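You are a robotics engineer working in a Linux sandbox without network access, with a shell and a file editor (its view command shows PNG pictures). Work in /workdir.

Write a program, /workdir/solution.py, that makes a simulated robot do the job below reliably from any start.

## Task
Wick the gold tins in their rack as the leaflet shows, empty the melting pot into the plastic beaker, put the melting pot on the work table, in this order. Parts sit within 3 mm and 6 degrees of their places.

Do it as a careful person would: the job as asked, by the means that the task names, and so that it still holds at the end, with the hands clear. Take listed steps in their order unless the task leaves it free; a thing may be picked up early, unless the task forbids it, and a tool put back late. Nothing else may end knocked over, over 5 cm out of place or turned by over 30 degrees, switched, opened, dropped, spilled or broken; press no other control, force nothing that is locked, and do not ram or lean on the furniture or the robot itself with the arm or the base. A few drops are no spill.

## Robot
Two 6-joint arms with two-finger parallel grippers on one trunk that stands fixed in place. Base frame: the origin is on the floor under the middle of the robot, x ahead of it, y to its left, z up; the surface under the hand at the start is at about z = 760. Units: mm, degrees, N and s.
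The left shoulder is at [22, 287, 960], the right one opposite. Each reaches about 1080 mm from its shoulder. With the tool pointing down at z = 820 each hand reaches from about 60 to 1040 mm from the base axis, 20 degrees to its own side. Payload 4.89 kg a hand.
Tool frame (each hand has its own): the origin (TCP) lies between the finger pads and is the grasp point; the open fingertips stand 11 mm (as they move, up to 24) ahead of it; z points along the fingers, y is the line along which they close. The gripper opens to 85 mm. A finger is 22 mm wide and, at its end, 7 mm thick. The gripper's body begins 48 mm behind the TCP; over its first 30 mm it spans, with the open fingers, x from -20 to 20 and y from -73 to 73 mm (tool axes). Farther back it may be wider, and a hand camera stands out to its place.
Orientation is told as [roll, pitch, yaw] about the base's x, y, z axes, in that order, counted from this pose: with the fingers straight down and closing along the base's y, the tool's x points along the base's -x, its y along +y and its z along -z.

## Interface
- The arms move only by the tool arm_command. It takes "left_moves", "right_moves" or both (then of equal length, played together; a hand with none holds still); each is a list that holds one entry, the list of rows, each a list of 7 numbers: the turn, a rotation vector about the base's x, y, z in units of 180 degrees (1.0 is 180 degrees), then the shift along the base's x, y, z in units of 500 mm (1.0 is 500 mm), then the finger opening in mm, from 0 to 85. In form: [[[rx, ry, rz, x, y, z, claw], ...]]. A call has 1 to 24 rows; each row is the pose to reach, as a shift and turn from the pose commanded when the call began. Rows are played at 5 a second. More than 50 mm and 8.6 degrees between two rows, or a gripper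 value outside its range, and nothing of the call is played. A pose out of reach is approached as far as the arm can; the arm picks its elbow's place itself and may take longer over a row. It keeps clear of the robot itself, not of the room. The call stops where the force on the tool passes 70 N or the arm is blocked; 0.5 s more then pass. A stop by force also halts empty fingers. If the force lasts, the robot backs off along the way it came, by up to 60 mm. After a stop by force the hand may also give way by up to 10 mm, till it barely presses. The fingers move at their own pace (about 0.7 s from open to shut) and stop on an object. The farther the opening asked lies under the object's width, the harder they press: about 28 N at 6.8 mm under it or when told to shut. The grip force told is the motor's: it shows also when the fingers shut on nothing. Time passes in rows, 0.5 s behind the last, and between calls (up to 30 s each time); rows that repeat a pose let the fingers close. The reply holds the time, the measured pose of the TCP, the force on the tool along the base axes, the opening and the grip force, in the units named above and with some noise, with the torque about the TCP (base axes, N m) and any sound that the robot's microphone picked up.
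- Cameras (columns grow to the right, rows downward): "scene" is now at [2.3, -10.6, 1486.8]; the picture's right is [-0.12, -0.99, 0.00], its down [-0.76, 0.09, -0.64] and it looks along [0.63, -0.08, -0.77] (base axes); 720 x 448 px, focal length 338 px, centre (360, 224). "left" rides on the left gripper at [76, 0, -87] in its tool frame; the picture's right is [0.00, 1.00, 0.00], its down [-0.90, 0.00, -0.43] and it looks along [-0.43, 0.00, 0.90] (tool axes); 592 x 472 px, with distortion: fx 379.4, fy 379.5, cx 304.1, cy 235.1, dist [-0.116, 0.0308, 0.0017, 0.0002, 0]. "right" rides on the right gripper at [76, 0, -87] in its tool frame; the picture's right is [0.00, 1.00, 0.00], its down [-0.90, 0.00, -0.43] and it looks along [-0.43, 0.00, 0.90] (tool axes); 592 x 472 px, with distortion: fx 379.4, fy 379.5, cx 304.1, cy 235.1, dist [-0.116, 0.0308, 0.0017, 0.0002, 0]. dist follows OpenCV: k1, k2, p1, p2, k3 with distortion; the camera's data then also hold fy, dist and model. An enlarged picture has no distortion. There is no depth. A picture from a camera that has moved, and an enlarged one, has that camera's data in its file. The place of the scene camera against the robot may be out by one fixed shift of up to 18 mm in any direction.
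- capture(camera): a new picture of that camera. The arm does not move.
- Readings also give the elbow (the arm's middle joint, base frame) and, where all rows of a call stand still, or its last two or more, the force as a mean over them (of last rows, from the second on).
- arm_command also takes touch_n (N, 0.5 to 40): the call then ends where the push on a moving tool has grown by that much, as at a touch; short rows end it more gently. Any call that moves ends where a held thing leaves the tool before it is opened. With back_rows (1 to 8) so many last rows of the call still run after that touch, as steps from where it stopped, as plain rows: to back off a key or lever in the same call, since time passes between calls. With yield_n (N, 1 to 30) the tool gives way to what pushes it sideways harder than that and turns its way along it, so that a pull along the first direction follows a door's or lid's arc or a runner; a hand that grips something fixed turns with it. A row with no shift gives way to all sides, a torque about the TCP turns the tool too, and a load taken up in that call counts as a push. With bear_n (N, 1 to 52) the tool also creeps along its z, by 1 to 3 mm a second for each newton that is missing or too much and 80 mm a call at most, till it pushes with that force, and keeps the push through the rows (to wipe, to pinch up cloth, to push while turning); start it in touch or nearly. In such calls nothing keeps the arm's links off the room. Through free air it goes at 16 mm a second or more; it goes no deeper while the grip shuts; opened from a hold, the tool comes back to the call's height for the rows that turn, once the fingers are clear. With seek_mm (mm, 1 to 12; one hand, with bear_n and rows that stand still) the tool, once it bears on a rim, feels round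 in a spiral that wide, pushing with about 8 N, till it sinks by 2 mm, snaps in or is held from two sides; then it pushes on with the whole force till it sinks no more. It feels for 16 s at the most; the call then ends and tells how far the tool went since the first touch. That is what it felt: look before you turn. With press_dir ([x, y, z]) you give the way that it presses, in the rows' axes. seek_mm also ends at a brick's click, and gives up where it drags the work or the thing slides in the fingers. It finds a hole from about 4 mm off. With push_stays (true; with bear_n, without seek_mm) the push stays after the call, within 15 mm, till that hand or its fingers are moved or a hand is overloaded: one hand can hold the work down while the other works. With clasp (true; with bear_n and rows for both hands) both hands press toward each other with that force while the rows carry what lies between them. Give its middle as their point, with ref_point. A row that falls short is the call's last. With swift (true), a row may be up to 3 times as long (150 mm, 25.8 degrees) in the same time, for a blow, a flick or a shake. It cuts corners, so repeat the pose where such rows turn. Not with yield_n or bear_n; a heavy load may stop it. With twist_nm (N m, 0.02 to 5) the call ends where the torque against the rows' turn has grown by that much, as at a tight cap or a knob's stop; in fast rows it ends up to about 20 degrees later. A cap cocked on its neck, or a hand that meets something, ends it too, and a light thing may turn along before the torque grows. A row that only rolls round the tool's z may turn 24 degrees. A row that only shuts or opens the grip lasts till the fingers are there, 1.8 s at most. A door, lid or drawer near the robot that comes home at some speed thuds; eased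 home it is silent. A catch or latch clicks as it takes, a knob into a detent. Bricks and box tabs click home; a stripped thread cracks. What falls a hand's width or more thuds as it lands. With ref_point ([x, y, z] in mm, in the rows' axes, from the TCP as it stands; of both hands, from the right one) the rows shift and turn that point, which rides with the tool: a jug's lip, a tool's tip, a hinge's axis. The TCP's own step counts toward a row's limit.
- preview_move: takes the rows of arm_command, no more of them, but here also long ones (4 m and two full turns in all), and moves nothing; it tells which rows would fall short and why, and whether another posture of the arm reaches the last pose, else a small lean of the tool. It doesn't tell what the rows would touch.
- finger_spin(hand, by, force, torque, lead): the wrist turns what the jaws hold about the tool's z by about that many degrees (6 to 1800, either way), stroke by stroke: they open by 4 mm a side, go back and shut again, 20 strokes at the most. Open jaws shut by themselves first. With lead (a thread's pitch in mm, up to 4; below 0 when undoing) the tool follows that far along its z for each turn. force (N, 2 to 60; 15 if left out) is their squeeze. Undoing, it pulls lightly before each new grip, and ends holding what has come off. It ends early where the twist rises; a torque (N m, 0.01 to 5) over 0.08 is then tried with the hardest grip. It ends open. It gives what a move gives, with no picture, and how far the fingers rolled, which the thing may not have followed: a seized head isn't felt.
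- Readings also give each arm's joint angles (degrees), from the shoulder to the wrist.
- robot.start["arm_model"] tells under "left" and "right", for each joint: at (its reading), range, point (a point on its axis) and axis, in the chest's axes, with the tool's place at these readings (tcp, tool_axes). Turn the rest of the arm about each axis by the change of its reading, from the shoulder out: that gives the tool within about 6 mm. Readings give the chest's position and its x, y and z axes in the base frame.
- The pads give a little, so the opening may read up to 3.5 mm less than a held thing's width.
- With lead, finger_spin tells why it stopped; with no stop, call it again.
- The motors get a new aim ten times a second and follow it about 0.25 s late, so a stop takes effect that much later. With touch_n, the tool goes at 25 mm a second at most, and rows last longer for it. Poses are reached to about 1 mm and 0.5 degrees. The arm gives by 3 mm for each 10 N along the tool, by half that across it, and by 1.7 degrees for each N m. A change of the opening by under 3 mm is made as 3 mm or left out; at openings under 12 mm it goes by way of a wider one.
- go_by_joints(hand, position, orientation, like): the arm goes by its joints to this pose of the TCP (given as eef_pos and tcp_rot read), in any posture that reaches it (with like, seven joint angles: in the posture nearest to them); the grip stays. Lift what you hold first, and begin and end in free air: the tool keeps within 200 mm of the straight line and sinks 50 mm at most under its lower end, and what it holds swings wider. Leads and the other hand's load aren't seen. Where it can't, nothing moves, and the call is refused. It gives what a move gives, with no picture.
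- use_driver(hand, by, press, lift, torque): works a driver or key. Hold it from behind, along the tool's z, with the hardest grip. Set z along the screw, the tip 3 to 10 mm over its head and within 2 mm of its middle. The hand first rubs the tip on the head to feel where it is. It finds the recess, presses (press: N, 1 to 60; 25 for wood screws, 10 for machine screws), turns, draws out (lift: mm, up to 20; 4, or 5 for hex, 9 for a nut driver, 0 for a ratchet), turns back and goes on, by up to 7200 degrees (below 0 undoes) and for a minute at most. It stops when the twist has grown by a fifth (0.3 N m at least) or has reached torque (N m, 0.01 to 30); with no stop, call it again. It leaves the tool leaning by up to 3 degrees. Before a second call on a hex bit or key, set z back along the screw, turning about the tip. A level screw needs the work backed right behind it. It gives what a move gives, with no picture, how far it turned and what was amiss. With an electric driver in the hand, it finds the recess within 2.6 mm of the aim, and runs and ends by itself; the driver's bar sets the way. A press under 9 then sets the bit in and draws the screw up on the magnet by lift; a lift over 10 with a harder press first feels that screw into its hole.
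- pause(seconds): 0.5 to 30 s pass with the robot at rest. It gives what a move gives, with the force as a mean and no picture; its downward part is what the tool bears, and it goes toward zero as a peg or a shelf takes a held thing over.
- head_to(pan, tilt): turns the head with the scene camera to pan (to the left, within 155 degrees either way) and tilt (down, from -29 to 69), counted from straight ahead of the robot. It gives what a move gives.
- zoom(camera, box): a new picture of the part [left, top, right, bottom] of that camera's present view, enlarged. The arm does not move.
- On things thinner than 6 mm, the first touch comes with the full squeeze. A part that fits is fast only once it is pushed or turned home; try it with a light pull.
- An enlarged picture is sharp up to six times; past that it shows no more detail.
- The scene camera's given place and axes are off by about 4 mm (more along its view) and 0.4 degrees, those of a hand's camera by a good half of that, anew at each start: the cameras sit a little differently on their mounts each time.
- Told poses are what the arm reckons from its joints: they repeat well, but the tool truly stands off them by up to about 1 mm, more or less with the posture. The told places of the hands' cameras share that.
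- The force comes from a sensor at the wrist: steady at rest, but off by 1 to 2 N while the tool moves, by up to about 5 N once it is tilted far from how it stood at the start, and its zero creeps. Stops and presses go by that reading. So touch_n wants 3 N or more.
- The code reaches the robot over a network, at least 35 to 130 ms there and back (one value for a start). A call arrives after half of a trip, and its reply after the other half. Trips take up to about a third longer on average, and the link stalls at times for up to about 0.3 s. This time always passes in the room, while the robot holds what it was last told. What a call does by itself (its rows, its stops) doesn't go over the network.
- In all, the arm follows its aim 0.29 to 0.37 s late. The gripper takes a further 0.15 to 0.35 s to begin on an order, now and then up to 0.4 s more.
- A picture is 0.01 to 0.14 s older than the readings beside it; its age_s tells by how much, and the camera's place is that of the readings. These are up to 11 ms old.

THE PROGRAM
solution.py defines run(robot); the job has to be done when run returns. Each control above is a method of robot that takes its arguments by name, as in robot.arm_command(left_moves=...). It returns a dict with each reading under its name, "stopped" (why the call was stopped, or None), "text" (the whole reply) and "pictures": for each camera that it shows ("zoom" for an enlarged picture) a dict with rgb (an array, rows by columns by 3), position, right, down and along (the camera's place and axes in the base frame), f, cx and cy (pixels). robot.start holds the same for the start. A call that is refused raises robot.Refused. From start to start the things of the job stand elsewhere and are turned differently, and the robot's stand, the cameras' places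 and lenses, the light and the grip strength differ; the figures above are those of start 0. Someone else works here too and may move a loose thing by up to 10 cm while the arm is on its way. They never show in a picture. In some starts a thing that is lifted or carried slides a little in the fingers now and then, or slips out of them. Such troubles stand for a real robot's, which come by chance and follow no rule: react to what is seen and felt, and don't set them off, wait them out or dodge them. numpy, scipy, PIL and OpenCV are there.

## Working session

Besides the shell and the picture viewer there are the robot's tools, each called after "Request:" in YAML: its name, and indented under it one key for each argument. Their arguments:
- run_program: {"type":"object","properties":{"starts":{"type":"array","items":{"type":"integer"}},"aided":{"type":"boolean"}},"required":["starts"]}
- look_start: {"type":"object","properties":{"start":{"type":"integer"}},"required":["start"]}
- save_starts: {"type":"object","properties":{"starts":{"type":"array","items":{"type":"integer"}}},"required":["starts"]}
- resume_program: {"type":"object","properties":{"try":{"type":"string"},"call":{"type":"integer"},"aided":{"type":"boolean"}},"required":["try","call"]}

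Start 0 reads:
time: 0.0
left_eef_pos: [542.7, 140.2, 1144.5]
left_tcp_rot: [0.0, 0.0, 0.0]
left_contact_force: [0.0, 0.0, 0.0]
left_moment: [0.0, 0.0, 0.0]
left_opening: 85.2
left_grip_force: 0.1
left_joint angles: [16.2, 6.7, 0.0, 82.6, 89.3, 90.0, 16.2]
left_elbow: [106.1, 399.1, 1382.0]
right_eef_pos: [557.6, -435.8, 1165.2]
right_tcp_rot: [0.0, 0.0, 0.0]
right_contact_force: [0.0, 0.0, 0.0]
right_moment: [0.0, 0.0, 0.0]
right_opening: 85.2
right_grip_force: 0.1
right_joint angles: [-17.4, -1.6, 0.0, 88.3, 86.7, 90.0, -17.4]
right_elbow: [51.1, -409.8, 1384.9]
chest position: [-0.0, -0.0, 960.1]
chest axes: [[1.0, 0.0, 0.0], [0.0, 1.0, 0.0], [0.0, 0.0, 1.0]]
head pan, tilt: [-6.8, 50.4]
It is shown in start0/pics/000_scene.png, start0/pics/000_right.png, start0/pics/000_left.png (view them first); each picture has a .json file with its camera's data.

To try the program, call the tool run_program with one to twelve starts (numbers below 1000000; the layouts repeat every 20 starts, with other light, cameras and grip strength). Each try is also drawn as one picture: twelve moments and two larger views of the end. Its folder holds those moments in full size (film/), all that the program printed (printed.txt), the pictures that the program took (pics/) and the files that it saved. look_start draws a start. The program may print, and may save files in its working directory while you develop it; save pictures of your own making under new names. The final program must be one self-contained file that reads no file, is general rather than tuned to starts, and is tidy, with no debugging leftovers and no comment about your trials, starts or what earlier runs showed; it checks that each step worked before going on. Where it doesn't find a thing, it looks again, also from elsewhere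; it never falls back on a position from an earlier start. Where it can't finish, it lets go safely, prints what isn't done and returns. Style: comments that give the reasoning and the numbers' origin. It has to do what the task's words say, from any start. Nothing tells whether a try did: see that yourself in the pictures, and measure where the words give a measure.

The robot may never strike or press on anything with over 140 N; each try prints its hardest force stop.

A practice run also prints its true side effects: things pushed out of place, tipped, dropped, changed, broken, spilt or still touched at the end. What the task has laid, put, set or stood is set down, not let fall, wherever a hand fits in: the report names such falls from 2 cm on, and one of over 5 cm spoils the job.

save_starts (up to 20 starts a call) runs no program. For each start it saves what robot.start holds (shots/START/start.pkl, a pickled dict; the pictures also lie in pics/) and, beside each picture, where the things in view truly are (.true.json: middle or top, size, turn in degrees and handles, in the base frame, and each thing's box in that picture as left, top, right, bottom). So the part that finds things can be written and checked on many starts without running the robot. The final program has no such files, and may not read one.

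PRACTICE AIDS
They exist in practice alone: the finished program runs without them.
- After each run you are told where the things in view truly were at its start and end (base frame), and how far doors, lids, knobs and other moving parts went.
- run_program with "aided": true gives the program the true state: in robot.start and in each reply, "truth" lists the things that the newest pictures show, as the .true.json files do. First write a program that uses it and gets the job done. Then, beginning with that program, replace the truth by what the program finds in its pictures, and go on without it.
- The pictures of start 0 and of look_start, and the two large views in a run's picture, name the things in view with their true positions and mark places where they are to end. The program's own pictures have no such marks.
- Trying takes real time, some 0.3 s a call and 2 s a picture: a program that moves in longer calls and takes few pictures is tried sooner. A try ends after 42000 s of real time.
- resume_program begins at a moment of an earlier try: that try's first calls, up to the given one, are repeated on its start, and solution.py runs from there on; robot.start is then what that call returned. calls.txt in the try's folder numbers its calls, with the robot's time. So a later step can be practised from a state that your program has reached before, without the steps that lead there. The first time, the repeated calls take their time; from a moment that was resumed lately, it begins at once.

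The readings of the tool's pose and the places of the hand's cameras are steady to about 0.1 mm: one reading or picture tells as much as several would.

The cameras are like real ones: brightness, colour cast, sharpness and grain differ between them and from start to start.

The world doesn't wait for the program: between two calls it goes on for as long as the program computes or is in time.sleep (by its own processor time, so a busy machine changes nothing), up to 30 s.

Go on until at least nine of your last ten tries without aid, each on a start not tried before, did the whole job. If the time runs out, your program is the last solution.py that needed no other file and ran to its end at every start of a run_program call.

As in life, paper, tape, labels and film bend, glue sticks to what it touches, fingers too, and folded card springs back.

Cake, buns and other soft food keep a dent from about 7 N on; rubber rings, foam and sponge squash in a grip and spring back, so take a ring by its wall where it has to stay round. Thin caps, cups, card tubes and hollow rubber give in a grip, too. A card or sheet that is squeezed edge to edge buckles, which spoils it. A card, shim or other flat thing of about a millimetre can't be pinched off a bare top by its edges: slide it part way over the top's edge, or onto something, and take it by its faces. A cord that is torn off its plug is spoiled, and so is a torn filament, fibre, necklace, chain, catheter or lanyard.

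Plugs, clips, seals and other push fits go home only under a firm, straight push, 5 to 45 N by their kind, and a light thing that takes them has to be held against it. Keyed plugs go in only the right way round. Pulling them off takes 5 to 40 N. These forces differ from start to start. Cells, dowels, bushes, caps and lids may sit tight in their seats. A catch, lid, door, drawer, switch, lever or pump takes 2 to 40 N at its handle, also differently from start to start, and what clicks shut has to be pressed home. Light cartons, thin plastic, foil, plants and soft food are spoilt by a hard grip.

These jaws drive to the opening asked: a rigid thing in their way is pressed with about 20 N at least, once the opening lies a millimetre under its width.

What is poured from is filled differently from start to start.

```bash
cd /workdir; ls -laR . | head -50; cat start0/pics/*.json; nproc; python3 -c "import cv2, scipy, numpy; print(cv2.__version__, scipy.__version__, numpy.__version__)"
```

```text
.:
total 16
drwxr-xr-x  4 agent agent 4096 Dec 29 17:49 .
drwxr-xr-x 22 root  root  4096 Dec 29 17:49 ..
drwxr-xr-x  2 agent agent 4096 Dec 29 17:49 pics
drwxr-xr-x  3 agent agent 4096 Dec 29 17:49 start0

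./pics:
total 8
drwxr-xr-x 2 agent agent 4096 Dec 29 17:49 .
drwxr-xr-x 4 agent agent 4096 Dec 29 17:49 ..

./start0:
total 12
drwxr-xr-x 3 agent agent 4096 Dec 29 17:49 .
drwxr-xr-x 4 agent agent 4096 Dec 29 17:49 ..
drwxr-xr-x 2 agent agent 4096 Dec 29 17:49 pics

./start0/pics:
total 1304
drwxr-xr-x 2 agent agent   4096 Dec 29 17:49 .
drwxr-xr-x 3 agent agent   4096 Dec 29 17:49 ..
-rw-r--r-- 1 agent agent    272 Jan  1  1970 000_left.json
-rw-r--r-- 1 agent agent 374672 Jan  1  1970 000_left.png
-rw-r--r-- 1 agent agent    270 Jan  1  1970 000_right.json
-rw-r--r-- 1 agent agent 438963 Jan  1  1970 000_right.png
-rw-r--r-- 1 agent agent    194 Jan  1  1970 000_scene.json
-rw-r--r-- 1 agent agent 493092 Jan  1  1970 000_scene.png
{"position": [465.9, 139.5, 1230.5], "right": [-0.0003, 1.0, -0.0004], "down": [0.9021, 0.0005, 0.4315], "along": [0.4315, -0.0002, -0.9021], "f": 379.4, "cx": 304.1, "cy": 235.1, "fy": 379.5, "dist": [-0.116, 0.0308, 0.0017, 0.0002, 0], "model": "radial", "age_s": 0.109}{"position": [481.7, -436.2, 1252.5], "right": [0.0002, 1.0, -0.0006], "down": [0.902, 0.0002, 0.4315], "along": [0.4315, -0.0006, -0.902], "f": 379.4, "cx": 304.1, "cy": 235.1, "fy": 379.5, "dist": [-0.116, 0.0308, 0.0017, 0.0002, 0], "model": "radial", "age_s": 0.091}{"position": [2.3, -10.6, 1486.8], "right": [-0.1188, -0.9929, 0.0], "down": [-0.7649, 0.0916, -0.6376], "along": [0.633, -0.0758, -0.7704], "f": 337.7, "cx": 360.0, "cy": 224.0, "age_s": 0.096}2
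4.12.0 1.16.1 2.3.5
```

View /workdir/start0/pics/000_scene.png

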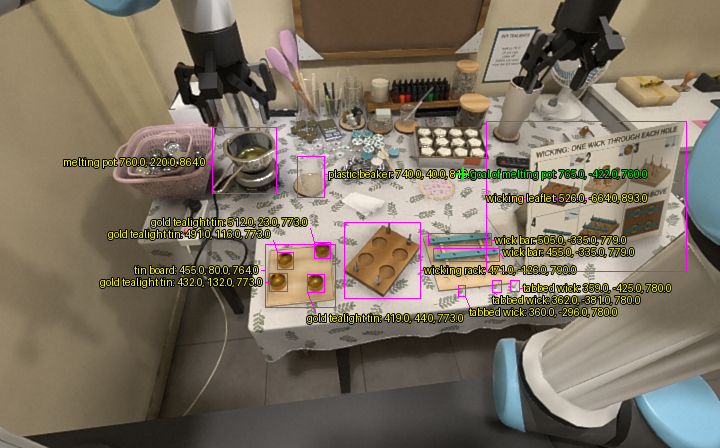

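View /workdir/start0/pics/000_right.png

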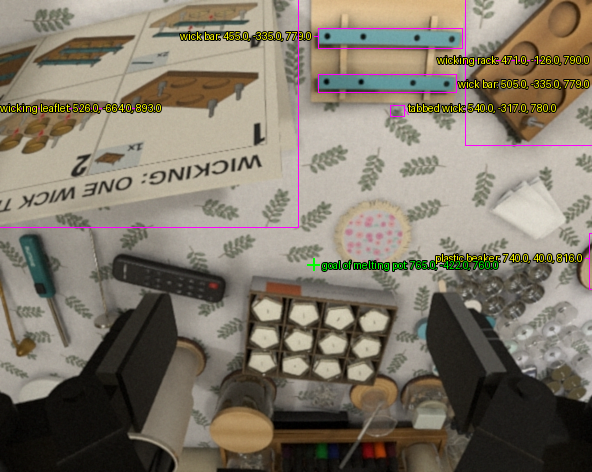

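View /workdir/start0/pics/000_left.png

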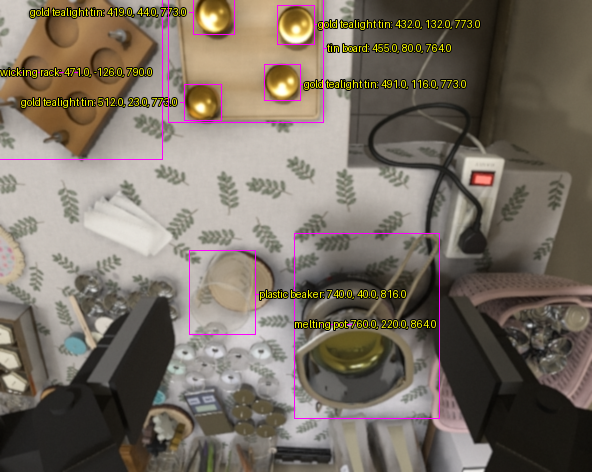

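Request:
save_starts:
  starts: [0,1,2,3,4,5,6,7,8,9,10,11,12,13,14,15,16,17,18,19]

```text
shots/0: start.pkl, pics/000_scene.true.json, pics/000_right.true.json, pics/000_left.true.json
shots/1: start.pkl, pics/000_scene.true.json, pics/000_right.true.json, pics/000_left.true.json
shots/2: start.pkl, pics/000_scene.true.json, pics/000_right.true.json, pics/000_left.true.json
shots/3: start.pkl, pics/000_scene.true.json, pics/000_right.true.json, pics/000_left.true.json
shots/4: start.pkl, pics/000_scene.true.json, pics/000_right.true.json, pics/000_left.true.json
shots/5: start.pkl, pics/000_scene.true.json, pics/000_right.true.json, pics/000_left.true.json
shots/6: start.pkl, pics/000_scene.true.json, pics/000_right.true.json, pics/000_left.true.json
shots/7: start.pkl, pics/000_scene.true.json, pics/000_right.true.json, pics/000_left.true.json
shots/8: start.pkl, pics/000_scene.true.json, pics/000_right.true.json, pics/000_left.true.json
shots/9: start.pkl, pics/000_scene.true.json, pics/000_right.true.json, pics/000_left.true.json
shots/10: start.pkl, pics/000_scene.true.json, pics/000_right.true.json, pics/000_left.true.json
shots/11: start.pkl, pics/000_scene.true.json, pics/000_right.true.json, pics/000_left.true.json
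shots/12: start.pkl, pics/000_scene.true.json, pics/000_right.true.json, pics/000_left.true.json
shots/13: start.pkl, pics/000_scene.true.json, pics/000_right.true.json, pics/000_left.true.json
shots/14: start.pkl, pics/000_scene.true.json, pics/000_right.true.json, pics/000_left.true.json
shots/15: start.pkl, pics/000_scene.true.json, pics/000_right.true.json, pics/000_left.true.json
shots/16: start.pkl, pics/000_scene.true.json, pics/000_right.true.json, pics/000_left.true.json
shots/17: start.pkl, pics/000_scene.true.json, pics/000_right.true.json, pics/000_left.true.json
shots/18: start.pkl, pics/000_scene.true.json, pics/000_right.true.json, pics/000_left.true.json
shots/19: start.pkl, pics/000_scene.true.json, pics/000_right.true.json, pics/000_left.true.json
```

Request:
look_start:
  start: 1

```text
time: 0.0
left_eef_pos: [498.1, 256.9, 1184.5]
left_tcp_rot: [0.0, 0.0, 0.0]
left_contact_force: [0.0, 0.0, 0.0]
left_moment: [0.0, 0.0, 0.0]
left_opening: 85.1
left_grip_force: 0.0
left_joint angles: [3.7, -5.6, 0.0, 89.3, 83.6, 90.0, 3.7]
left_elbow: [18.0, 416.0, 1383.3]
right_eef_pos: [462.3, -105.9, 1211.0]
right_tcp_rot: [-0.1, 0.0, 0.0]
right_contact_force: [0.0, 0.0, 0.0]
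right_moment: [0.0, 0.0, 0.0]
right_opening: 85.1
right_grip_force: 0.1
right_joint angles: [22.8, 0.9, 0.0, 79.0, 79.9, 90.1, 22.8]
right_elbow: [62.8, -411.1, 1385.1]
chest position: [-0.1, 0.1, 959.9]
chest axes: [[1.0, -0.0002, 0.0], [0.0002, 1.0, 0.0], [0.0, 0.0, 1.0]]
head pan, tilt: [-10.0, 47.0]
pictures: runs/002_start1/pics/000_scene.png, runs/002_start1/pics/000_right.png, runs/002_start1/pics/000_left.png
```

```bash
cd /workdir; cat shots/0/pics/000_scene.true.json | python3 -m json.tool --compact | head -c 6000; echo; python3 -c "
import pickle
s=pickle.load(open('shots/0/start.pkl','rb'))
for k,v in s.items():
    if k=='pictures':
        for c,p in v.items(): print(c,{a:(b if a!='rgb' else b.shape) for a,b in p.items()})
    else: print(k,repr(v))
"
```

```text
{"time_s":0.0,"things":[{"name":"wicking rack","centre":[471.0,-126.0,790.0],"size":[172.0,116.0,61.0],"yaw":137.0,"tilt":0,"foot_top_z":[760.0,821.0],"box":[344,222,420,298]},{"name":"gold tealight tin","centre":[491.0,116.0,773.0],"size":[38.0,38.0,19.0],"yaw":-90.0,"tilt":0,"foot_top_z":[764.0,783.0],"box":[277,252,293,269]},{"name":"gold tealight tin","centre":[512.0,23.0,773.0],"size":[38.0,38.0,19.0],"yaw":-125.0,"tilt":0,"foot_top_z":[764.0,783.0],"box":[314,242,330,258]},{"name":"gold tealight tin","centre":[432.0,132.0,773.0],"size":[38.0,38.0,19.0],"yaw":-157.0,"tilt":0,"foot_top_z":[764.0,783.0],"box":[269,273,287,291]},{"name":"gold tealight tin","centre":[419.0,44.0,773.0],"size":[38.0,38.0,19.0],"yaw":-90.0,"tilt":0,"foot_top_z":[764.0,783.0],"box":[307,274,324,292]},{"name":"tabbed wick","centre":[540.0,-317.0,780.0],"size":[15.0,15.0,40.0],"yaw":-88.0,"tilt":0,"foot_top_z":[760.0,800.0]},{"name":"tabbed wick","centre":[359.0,-425.0,780.0],"size":[15.0,15.0,40.0],"yaw":-7.0,"tilt":0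,"foot_top_z":[760.0,800.0],"box":[510,280,519,291]},{"name":"tabbed wick","centre":[362.0,-381.0,780.0],"size":[15.0,15.0,40.0],"yaw":40.0,"tilt":0,"foot_top_z":[760.0,800.0],"box":[492,280,501,292]},{"name":"tabbed wick","centre":[360.0,-296.0,780.0],"size":[15.0,15.0,40.0],"yaw":105.0,"tilt":0,"foot_top_z":[760.0,800.0],"box":[458,285,465,296]},{"name":"wick bar","centre":[455.0,-335.0,779.0],"size":[164.0,16.0,8.0],"yaw":-90.0,"tilt":0,"foot_top_z":[775.0,783.0],"box":[433,248,499,261]},{"name":"wick bar","centre":[505.0,-335.0,779.0],"size":[164.0,16.0,8.0],"yaw":-90.0,"tilt":0,"foot_top_z":[775.0,783.0],"box":[428,233,491,245]},{"name":"melting pot","centre":[760.0,220.0,864.0],"size":[124.0,289.0,65.0],"yaw":-110.0,"tilt":0,"foot_top_z":[832.0,897.0],"handles":[[680.0,249.0,891.0]],"box":[212,127,276,193]},{"name":"plastic beaker","centre":[740.0,40.0,816.0],"size":[73.0,71.0,91.0],"yaw":63.0,"tilt":0,"foot_top_z":[771.0,862.0],"box":[297,156,324,197]},{"name":"work table","top":[765.0,-422.0,760.0],"size":[1225.0,870.0],"yaw":-90.0},{"name":"tin board","centre":[455.0,80.0,764.0],"size":[160.0,160.0,8.0],"yaw":-90.0,"tilt":0,"foot_top_z":[760.0,768.0],"box":[265,244,335,307]},{"name":"wicking leaflet","centre":[526.0,-664.0,893.0],"size":[420.0,193.0,265.0],"yaw":-81.0,"tilt":0,"foot_top_z":[760.0,1025.0],"box":[486,121,686,271]}]}

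stopped None
text 'time: 0.0\nleft_eef_pos: [542.7, 140.2, 1144.5]\nleft_tcp_rot: [0.0, 0.0, 0.0]\nleft_contact_force: [0.0, 0.0, 0.0]\nleft_moment: [0.0, 0.0, 0.0]\nleft_opening: 85.2\nleft_grip_force: 0.1\nleft_joint angles: [16.2, 6.7, 0.0, 82.6, 89.3, 90.0, 16.2]\nleft_elbow: [106.1, 399.1, 1382.0]\nright_eef_pos: [557.6, -435.8, 1165.2]\nright_tcp_rot: [0.0, 0.0, 0.0]\nright_contact_force: [0.0, 0.0, 0.0]\nright_moment: [0.0, 0.0, 0.0]\nright_opening: 85.2\nright_grip_force: 0.1\nright_joint angles: [-17.4, -1.6, 0.0, 88.3, 86.7, 90.0, -17.4]\nright_elbow: [51.1, -409.8, 1384.9]\nchest position: [-0.0, -0.0, 960.1]\nchest axes: [[1.0, 0.0, 0.0], [0.0, 1.0, 0.0], [0.0, 0.0, 1.0]]\nhead pan, tilt: [-6.8, 50.4]'
time 0.0
left_eef_pos [542.7, 140.2, 1144.5]
left_tcp_rot [0.0, 0.0, 0.0]
left_contact_force [0.0, 0.0, 0.0]
left_moment [0.0, 0.0, 0.0]
left_opening 85.2
left_grip_force 0.1
left_joint angles [16.2, 6.7, 0.0, 82.6, 89.3, 90.0, 16.2]
left_elbow [106.1, 399.1, 1382.0]
right_eef_pos [557.6, -435.8, 1165.2]
right_tcp_rot [0.0, 0.0, 0.0]
right_contact_force [0.0, 0.0, 0.0]
right_moment [0.0, 0.0, 0.0]
right_opening 85.2
right_grip_force 0.1
right_joint angles [-17.4, -1.6, 0.0, 88.3, 86.7, 90.0, -17.4]
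right_elbow [51.1, -409.8, 1384.9]
chest position [-0.0, -0.0, 960.1]
chest axes [[1.0, 0.0, 0.0], [0.0, 1.0, 0.0], [0.0, 0.0, 1.0]]
head pan, tilt [-6.8, 50.4]
scene {'position': array([   2.3,  -10.6, 1486.8]), 'right': array([-0.1188, -0.9929,  0.    ]), 'down': array([-0.7649,  0.0916, -0.6376]), 'along': array([ 0.633 , -0.0758, -0.7704]), 'f': 337.7, 'cx': 360.0, 'cy': 224.0, 'age_s': 0.096, 'rgb': (448, 720, 3)}
right {'position': array([ 481.7, -436.2, 1252.5]), 'right': array([ 2.e-04,  1.e+00, -6.e-04]), 'down': array([9.020e-01, 2.000e-04, 4.315e-01]), 'along': array([ 4.315e-01, -6.000e-04, -9.020e-01]), 'f': 379.4, 'cx': 304.1, 'cy': 235.1, 'fy': 379.5, 'dist': array([-0.116 ,  0.0308,  0.0017,  0.0002,  0.    ]), 'model': 'radial', 'age_s': 0.091, 'rgb': (472, 592, 3)}
left {'position': array([ 465.9,  139.5, 1230.5]), 'right': array([-3.e-04,  1.e+00, -4.e-04]), 'down': array([9.021e-01, 5.000e-04, 4.315e-01]), 'along': array([ 4.315e-01, -2.000e-04, -9.021e-01]), 'f': 379.4, 'cx': 304.1, 'cy': 235.1, 'fy': 379.5, 'dist': array([-0.116 ,  0.0308,  0.0017,  0.0002,  0.    ]), 'model': 'radial', 'age_s': 0.109, 'rgb': (472, 592, 3)}
arm_model {'left': {'at': [16.2, 6.7, 0.0, 82.62, 89.34, 89.99, 16.2], 'range': [[-170.0, 170.0], [-95.0, 112.0], [0.0, 0.0], [2.0, 164.0], [-66.0, 273.0], [-170.0, 170.0], [-175.0, 175.0]], 'point': [[60.0, 420.0, 0.0], [21.5, 287.5, 0.0], [21.5, 287.5, 0.0], [105.7, 399.4, 422.1], [482.1, 290.1, 426.7], [446.7, 168.1, 426.7], [542.7, 140.2, 326.7]], 'axis': [[0.0, 0.0, -1.0], [0.279, 0.9603, 0.0], [0.0, 0.0, 0.0], [0.279, 0.9603, 0.0], [-0.279, -0.9603, 0.0], [0.9603, -0.279, 0.0003], [-0.0002, 0.0002, 1.0]], 'slides': [False, False, False, False, False, False, False], 'tcp': [542.7, 140.2, 184.7], 'tool_axes': [[-1.0, 0.0, -0.0002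], [0.0, 1.0, -0.0002], [0.0002, -0.0002, -1.0]]}, 'right': {'at': [-17.43, -1.63, 0.0, 88.35, 86.75, 90.02, -17.41], 'range': [[-170.0, 170.0], [-95.0, 112.0], [0.0, 0.0], [2.0, 164.0], [-66.0, 273.0], [-170.0, 170.0], [-175.0, 175.0]], 'point': [[60.0, -420.0, 0.0], [101.4, -288.3, 0.0], [101.4, -288.3, 0.0], [50.6, -409.7, 424.8], [424.0, -527.0, 447.3], [462.0, -405.8, 447.3], [557.5, -435.8, 347.3]], 'axis': [[0.0, 0.0, 1.0], [0.2996, 0.9541, 0.0], [0.0, 0.0, 0.0], [0.2996, 0.9541, 0.0], [-0.2996, -0.9541, 0.0], [-0.9541, 0.2996, -0.0005], [0.0004, -0.0005, -1.0]], 'slides': [False, False, False, False, False, False, False], 'tcp': [557.5, -435.9, 205.3], 'tool_axes': [[-1.0, 0.0004, -0.0004], [0.0004, 1.0, -0.0005], [0.0004, -0.0005, -1.0]]}}
```

View /workdir/runs/002_start1/pics/000_scene.png

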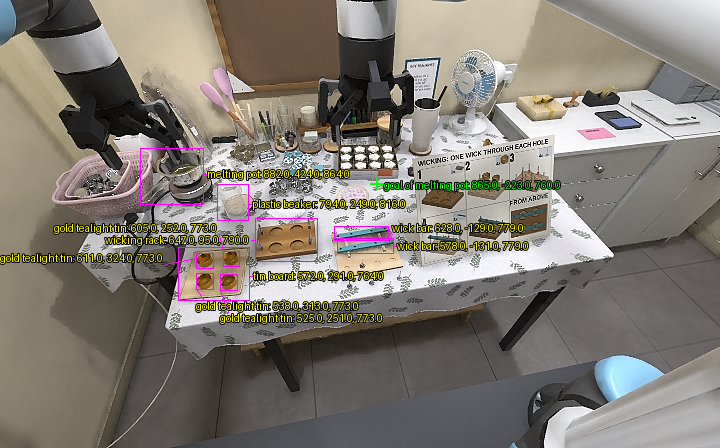

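```bash
cd /workdir; cat > tab.py <<'E'
import json,pickle,sys
for s in map(int,sys.argv[1:]):
    T={}
    for c in ['scene','left','right']:
        for t in json.load(open(f'shots/{s}/pics/000_{c}.true.json'))['things']:
            T[(t['name'],tuple(t.get('centre',t.get('top'))))]=t
    st=pickle.load(open(f'shots/{s}/start.pkl','rb'))
    print('=====',s,st['left_eef_pos'],st['right_eef_pos'],st['head pan, tilt'],st['pictures']['scene']['f'],st['pictures']['left']['f'])
    for k,t in sorted(T.items()):
        print('  ',k[0],k[1],t['size'],t['yaw'],t.get('handles',''))
E
python3 tab.py $(seq 0 19)
cat > solution.py <<'E'
def run(robot):
    import numpy as np
    th=[t for t in robot.start['truth']] if 'truth' in robot.start else None
    print(th)
    robot.head_to(pan=-51,tilt=35)
    r=robot.capture(camera='scene')
    r=robot.zoom(camera='scene',box=[260,140,460,300])
    print(r['text'])
    r=robot.zoom(camera='scene',box=[260,140,370,230])
    r=robot.zoom(camera='scene',box=[350,140,460,230])
    r=robot.zoom(camera='scene',box=[260,210,370,300])
    r=robot.zoom(camera='scene',box=[350,210,460,300])
    robot.head_to(pan=-5,tilt=50)
    r=robot.capture(camera='scene')
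    r=robot.zoom(camera='scene',box=[330,210,450,310])
    r=robot.zoom(camera='scene',box=[420,210,540,310])
    r=robot.zoom(camera='scene',box=[250,220,370,320])
    r=robot.zoom(camera='scene',box=[210,120,350,220])
E
```

```text
===== 0 [542.7, 140.2, 1144.5] [557.6, -435.8, 1165.2] [-6.8, 50.4] 337.7 379.4
   gold tealight tin (419.0, 44.0, 773.0) [38.0, 38.0, 19.0] -90.0 
   gold tealight tin (432.0, 132.0, 773.0) [38.0, 38.0, 19.0] -157.0 
   gold tealight tin (491.0, 116.0, 773.0) [38.0, 38.0, 19.0] -90.0 
   gold tealight tin (512.0, 23.0, 773.0) [38.0, 38.0, 19.0] -125.0 
   melting pot (760.0, 220.0, 864.0) [124.0, 289.0, 65.0] -110.0 [[680.0, 249.0, 891.0]]
   plastic beaker (740.0, 40.0, 816.0) [73.0, 71.0, 91.0] 63.0 
   tabbed wick (359.0, -425.0, 780.0) [15.0, 15.0, 40.0] -7.0 
   tabbed wick (360.0, -296.0, 780.0) [15.0, 15.0, 40.0] 105.0 
   tabbed wick (362.0, -381.0, 780.0) [15.0, 15.0, 40.0] 40.0 
   tabbed wick (540.0, -317.0, 780.0) [15.0, 15.0, 40.0] -88.0 
   tin board (455.0, 80.0, 764.0) [160.0, 160.0, 8.0] -90.0 
   wick bar (455.0, -335.0, 779.0) [164.0, 16.0, 8.0] -90.0 
   wick bar (505.0, -335.0, 779.0) [164.0, 16.0, 8.0] -90.0 
   wicking leaflet (526.0, -664.0, 893.0) [420.0, 193.0, 265.0] -81.0 
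   wicking rack (471.0, -126.0, 790.0) [172.0, 116.0, 61.0] 137.0 
   work table (765.0, -422.0, 760.0) [1225.0, 870.0] -90.0 
===== 1 [498.1, 256.9, 1184.5] [462.3, -105.9, 1211.0] [-10.0, 47.0] 312.5 379.4
   gold tealight tin (525.0, 251.0, 773.0) [38.0, 38.0, 19.0] -136.0 
   gold tealight tin (538.0, 313.0, 773.0) [38.0, 38.0, 19.0] -79.0 
   gold tealight tin (605.0, 252.0, 773.0) [38.0, 38.0, 19.0] -95.0 
   gold tealight tin (611.0, 324.0, 773.0) [38.0, 38.0, 19.0] -95.0 
   melting pot (882.0, 424.0, 864.0) [124.0, 289.0, 65.0] -109.0 [[801.0, 452.0, 891.0]]
   plastic beaker (794.0, 249.0, 816.0) [73.0, 71.0, 91.0] 132.0 
   tabbed wick (461.0, -204.0, 780.0) [15.0, 15.0, 40.0] 43.0 
   tabbed wick (461.0, -127.0, 780.0) [15.0, 15.0, 40.0] -45.0 
   tabbed wick (462.0, -66.0, 780.0) [15.0, 15.0, 40.0] -107.0 
   tabbed wick (517.0, -111.0, 784.0) [15.0, 15.0, 40.0] -88.0 
   tin board (572.0, 291.0, 764.0) [160.0, 160.0, 8.0] -95.0 
   wick bar (578.0, -131.0, 779.0) [164.0, 16.0, 8.0] -88.0 
   wick bar (628.0, -129.0, 779.0) [164.0, 16.0, 8.0] -88.0 
   wicking rack (647.0, 95.0, 790.0) [172.0, 116.0, 61.0] 89.0 
   work table (865.0, -223.0, 760.0) [1225.0, 870.0] -90.0 
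===== 2 [546.2, 126.3, 1158.0] [473.0, -392.1, 1183.4] [-1.0, 48.4] 269.3 379.4
   gold tealight tin (400.0, 41.0, 773.0) [38.0, 38.0, 19.0] -93.0 
   gold tealight tin (403.0, 113.0, 773.0) [38.0, 38.0, 19.0] -93.0 
   gold tealight tin (482.0, 117.0, 773.0) [38.0, 38.0, 19.0] -7.0 
   gold tealight tin (484.0, 30.0, 773.0) [38.0, 38.0, 19.0] -35.0 
   melting pot (793.0, 225.0, 864.0) [124.0, 289.0, 65.0] -103.0 [[710.0, 244.0, 891.0]]
   plastic beaker (602.0, 47.0, 805.0) [73.0, 71.0, 91.0] -24.0 
   tabbed wick (360.0, -401.0, 780.0) [15.0, 15.0, 40.0] -155.0 
   tabbed wick (361.0, -346.0, 780.0) [15.0, 15.0, 40.0] 150.0 
   tabbed wick (541.0, -419.0, 780.0) [15.0, 15.0, 40.0] -138.0 
   tabbed wick (541.0, -310.0, 780.0) [15.0, 15.0, 40.0] 57.0 
   tin board (437.0, 75.0, 764.0) [160.0, 160.0, 8.0] -93.0 
   wick bar (455.0, -335.0, 779.0) [164.0, 16.0, 8.0] -90.0 
   wick bar (505.0, -335.0, 779.0) [164.0, 16.0, 8.0] -90.0 
   wick board (450.0, -335.0, 767.0) [180.0, 160.0, 15.0] -90.0 
   wicking rack (457.0, -124.0, 790.0) [172.0, 116.0, 61.0] -77.0 
   work table (765.0, -423.0, 760.0) [1225.0, 870.0] -90.0 
===== 3 [535.1, 168.9, 1142.3] [490.5, -271.6, 1219.1] [5.7, 51.2] 273.9 379.4
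   gold tealight tin (359.0, 156.0, 773.0) [38.0, 38.0, 19.0] 22.0 
   gold tealight tin (372.0, 221.0, 773.0) [38.0, 38.0, 19.0] -85.0 
   gold tealight tin (443.0, 227.0, 773.0) [38.0, 38.0, 19.0] -85.0 
   gold tealight tin (449.0, 155.0, 773.0) [38.0, 38.0, 19.0] -85.0 
   melting pot (750.0, 332.0, 864.0) [124.0, 289.0, 65.0] -100.0 [[667.0, 347.0, 891.0]]
   plastic beaker (590.0, 139.0, 805.0) [73.0, 71.0, 91.0] -131.0 
   tabbed wick (310.0, -272.0, 780.0) [15.0, 15.0, 40.0] 96.0 
   tabbed wick (328.0, -317.0, 780.0) [15.0, 15.0, 40.0] -135.0 
   tabbed wick (360.0, -251.0, 784.0) [15.0, 15.0, 40.0] -89.0 
   tabbed wick (361.0, -295.0, 784.0) [15.0, 15.0, 40.0] -89.0 
   tin board (410.0, 188.0, 764.0) [160.0, 160.0, 8.0] -85.0 
   wick bar (420.0, -228.0, 779.0) [164.0, 16.0, 8.0] -89.0 
   wick bar (470.0, -228.0, 779.0) [164.0, 16.0, 8.0] -89.0 
   wicking rack (443.0, -15.0, 790.0) [172.0, 116.0, 61.0] -89.0 
   wood slice coaster (697.0, 164.0, 765.0) [98.0, 98.0, 11.0] -54.0 
   work table (715.0, -323.0, 760.0) [1225.0, 870.0] -90.0 
===== 4 [591.3, 284.8, 1165.3] [446.9, -157.5, 1209.6] [3.6, 46.9] 272.8 379.4
   gold tealight tin (507.0, 123.0, 773.0) [38.0, 38.0, 19.0] 129.0 
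   gold tealight tin (525.0, 184.0, 773.0) [38.0, 38.0, 19.0] -98.0 
   gold tealight tin (590.0, 117.0, 773.0) [38.0, 38.0, 19.0] 67.0 
   gold tealight tin (596.0, 174.0, 773.0) [38.0, 38.0, 19.0] -98.0 
   melting pot (876.0, 326.0, 864.0) [124.0, 289.0, 65.0] -106.0 [[794.0, 349.0, 891.0]]
   plastic beaker (733.0, 152.0, 805.0) [73.0, 71.0, 91.0] 167.0 Traceback (most recent call last):
  File "/workdir/tab.py", line 10, in <module>
    print('  ',k[0],k[1],t['size'],t['yaw'],t.get('handles',''))
                         ~^^^^^^^^
KeyError: 'size'
```

Request:
run_program:
  starts: [0]
  aided: true

```text
start 0: the program ran to its end; ended at 4 s after 13 calls; force stops 0; side effects: none; picture: runs/003_start0/film.png
truly, at the start (base frame, mm): wicking rack middle [471.0, -126.0, 790.0], turned 137.0 degrees; gold tealight tin middle [491.0, 116.0, 773.0], turned -90.0 degrees; gold tealight tin middle [512.0, 23.0, 773.0], turned -125.0 degrees; gold tealight tin middle [432.0, 132.0, 773.0], turned -157.0 degrees; gold tealight tin middle [419.0, 44.0, 773.0], turned -90.0 degrees; tabbed wick middle [540.0, -317.0, 780.0], turned -88.0 degrees; tabbed wick middle [359.0, -425.0, 780.0], turned -7.0 degrees; tabbed wick middle [362.0, -381.0, 780.0], turned 40.0 degrees; tabbed wick middle [360.0, -296.0, 780.0], turned 105.0 degrees; wick bar middle [455.0, -335.0, 779.0], turned -90.0 degrees; wick bar middle [505.0, -335.0, 779.0], turned -90.0 degrees; melting pot middle [760.0, 220.0, 864.0], turned -110.0 degrees; plastic beaker middle [740.0, 40.0, 816.0], turned 63.0 degrees; work table top [765.0, -422.0, 760.0], turned -90.0 degrees; tin board middle [455.0, 80.0, 764.0], turned -90.0 degrees; wicking leaflet middle [526.0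, -664.0, 893.0], turned -81.0 degrees
truly, at the end (base frame, mm): wicking rack middle [471.0, -126.0, 790.0], turned 137.0 degrees; gold tealight tin middle [491.0, 116.0, 773.0], turned -90.0 degrees; gold tealight tin middle [512.0, 23.0, 773.0], turned -125.0 degrees; gold tealight tin middle [432.0, 132.0, 773.0], turned -157.0 degrees; gold tealight tin middle [419.0, 44.0, 773.0], turned -90.0 degrees; tabbed wick middle [540.0, -317.0, 780.0], turned -88.0 degrees; tabbed wick middle [359.0, -425.0, 780.0], turned -7.0 degrees; tabbed wick middle [362.0, -381.0, 780.0], turned 40.0 degrees; tabbed wick middle [360.0, -296.0, 780.0], turned 105.0 degrees; wick bar middle [455.0, -335.0, 779.0], turned -90.0 degrees; wick bar middle [505.0, -335.0, 779.0], turned -90.0 degrees; melting pot middle [760.0, 220.0, 864.0], turned -110.0 degrees; plastic beaker middle [740.0, 40.0, 816.0], turned 63.0 degrees; work table top [765.0, -422.0, 760.0], turned -90.0 degrees; tin board middle [455.0, 80.0, 764.0], turned -90.0 degrees; wicking leaflet middle [526.0, -664.0, 893.0], turned -81.0 degrees
[{'name': 'wicking rack', 'centre': [471.0, -126.0, 790.0], 'size': [172.0, 116.0, 61.0], 'yaw': 137.0, 'tilt': 0, 'foot_top_z': [760.0, 821.0]}, {'name': 'gold tealight tin', 'centre': [491.0, 116.0, 773.0], 'size': [38.0, 38.0, 19.0], 'yaw': -90.0, 'tilt': 0, 'foot_top_z': [764.0, 783.0]}, {'name': 'gold tealight tin', 'centre': [512.0, 23.0, 773.0], 'size': [38.0, 38.0, 19.0], 'yaw': -125.0, 'tilt': 0, 'foot_top_z': [764.0, 783.0]}, {'name': 'gold tealight tin', 'centre': [432.0, 132.0, 773.0], 'size': [38.0, 38.0, 19.0], 'yaw': -157.0, 'tilt': 0, 'foot_top_z': [764.0, 783.0]}, {'name': 'gold tealight tin', 'centre': [419.0, 44.0, 773.0], 'size': [38.0, 38.0, 19.0],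 'yaw': -90.0, 'tilt': 0, 'foot_top_z': [764.0, 783.0]}, {'name': 'tabbed wick', 'centre': [540.0, -317.0, 780.0], 'size': [15.0, 15.0, 40.0], 'yaw': -88.0, 'tilt': 0, 'foot_top_z': [760.0, 800.0]}, {'name': 'tabbed wick', 'centre': [359.0, -425.0, 780.0], 'size': [15.0, 15.0, 40.0], 'yaw': -7.0, 'tilt': 0, 'foot_top_z': [760.0, 800.0]}, {'name': 'tabbed wick', 'centre': [362.0, -381.0, 780.0], 'size': [15.0, 15.0, 40.0], 'yaw': 40.0, 'tilt': 0, 'foot_top_z': [760.0, 800.0]}, {'name': 'tabbed wick', 'centre': [360.0, -296.0, 780.0], 'size': [15.0, 15.0, 40.0], 'yaw': 105.0, 'tilt': 0, 'foot_top_z': [760.0, 800.0]}, {'name': 'wick bar', 'centre': [455.0, -335.0, 779.0], 'size': [164.0, 16.0, 8.0], 'yaw': -90.0, 'tilt': 0, 'foot_top_z': [775.0, 783.0]}, {'name': 'wick bar', 'centre': [505.0, -335.0, 779.0], 'size': [164.0, 16.0, 8.0], 'yaw': -90.0, 'tilt': 0, 'foot_top_z': [775.0, 783.0]}, {'name': 'melting pot', 'centre': [760.0, 220.0, 864.0], 'size': [124.0, 289.0, 65.0], 'yaw': -110.0, 'tilt': 0, 'foot_top_z': [832.0, 897.0], 'handles': [[680.0, 249.0, 891.0]]}, {'name': 'plastic beaker', 'centre': [740.0, 40.0, 816.0], 'size': [73.0, 71.0, 91.0], 'yaw': 63.0, 'tilt': 0, 'foot_top_z': [771.0, 862.0]}, {'name': 'work table', 'top': [765.0, -422.0, 760.0], 'size': [1225.0, 870.0], 'yaw': -90.0}, {'name': 'tin board', 'centre': [455.0, 80.0, 764.0], 'size': [160.0, 160.0, 8.0], 'yaw': -90.0, 'tilt': 0, 'foot_top_z': [760.0, 768.0]}, {'name': 'wicking leaflet', 'centre': [526.0, -664.0, 893.0], 'size': [420.0, 193.0, 265.0], 'yaw': -81.0, 'tilt': 0, 'foot_top_z': [760.0, 1025.0]}]
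2.80 times; it has an f, cx and cy of its own
```

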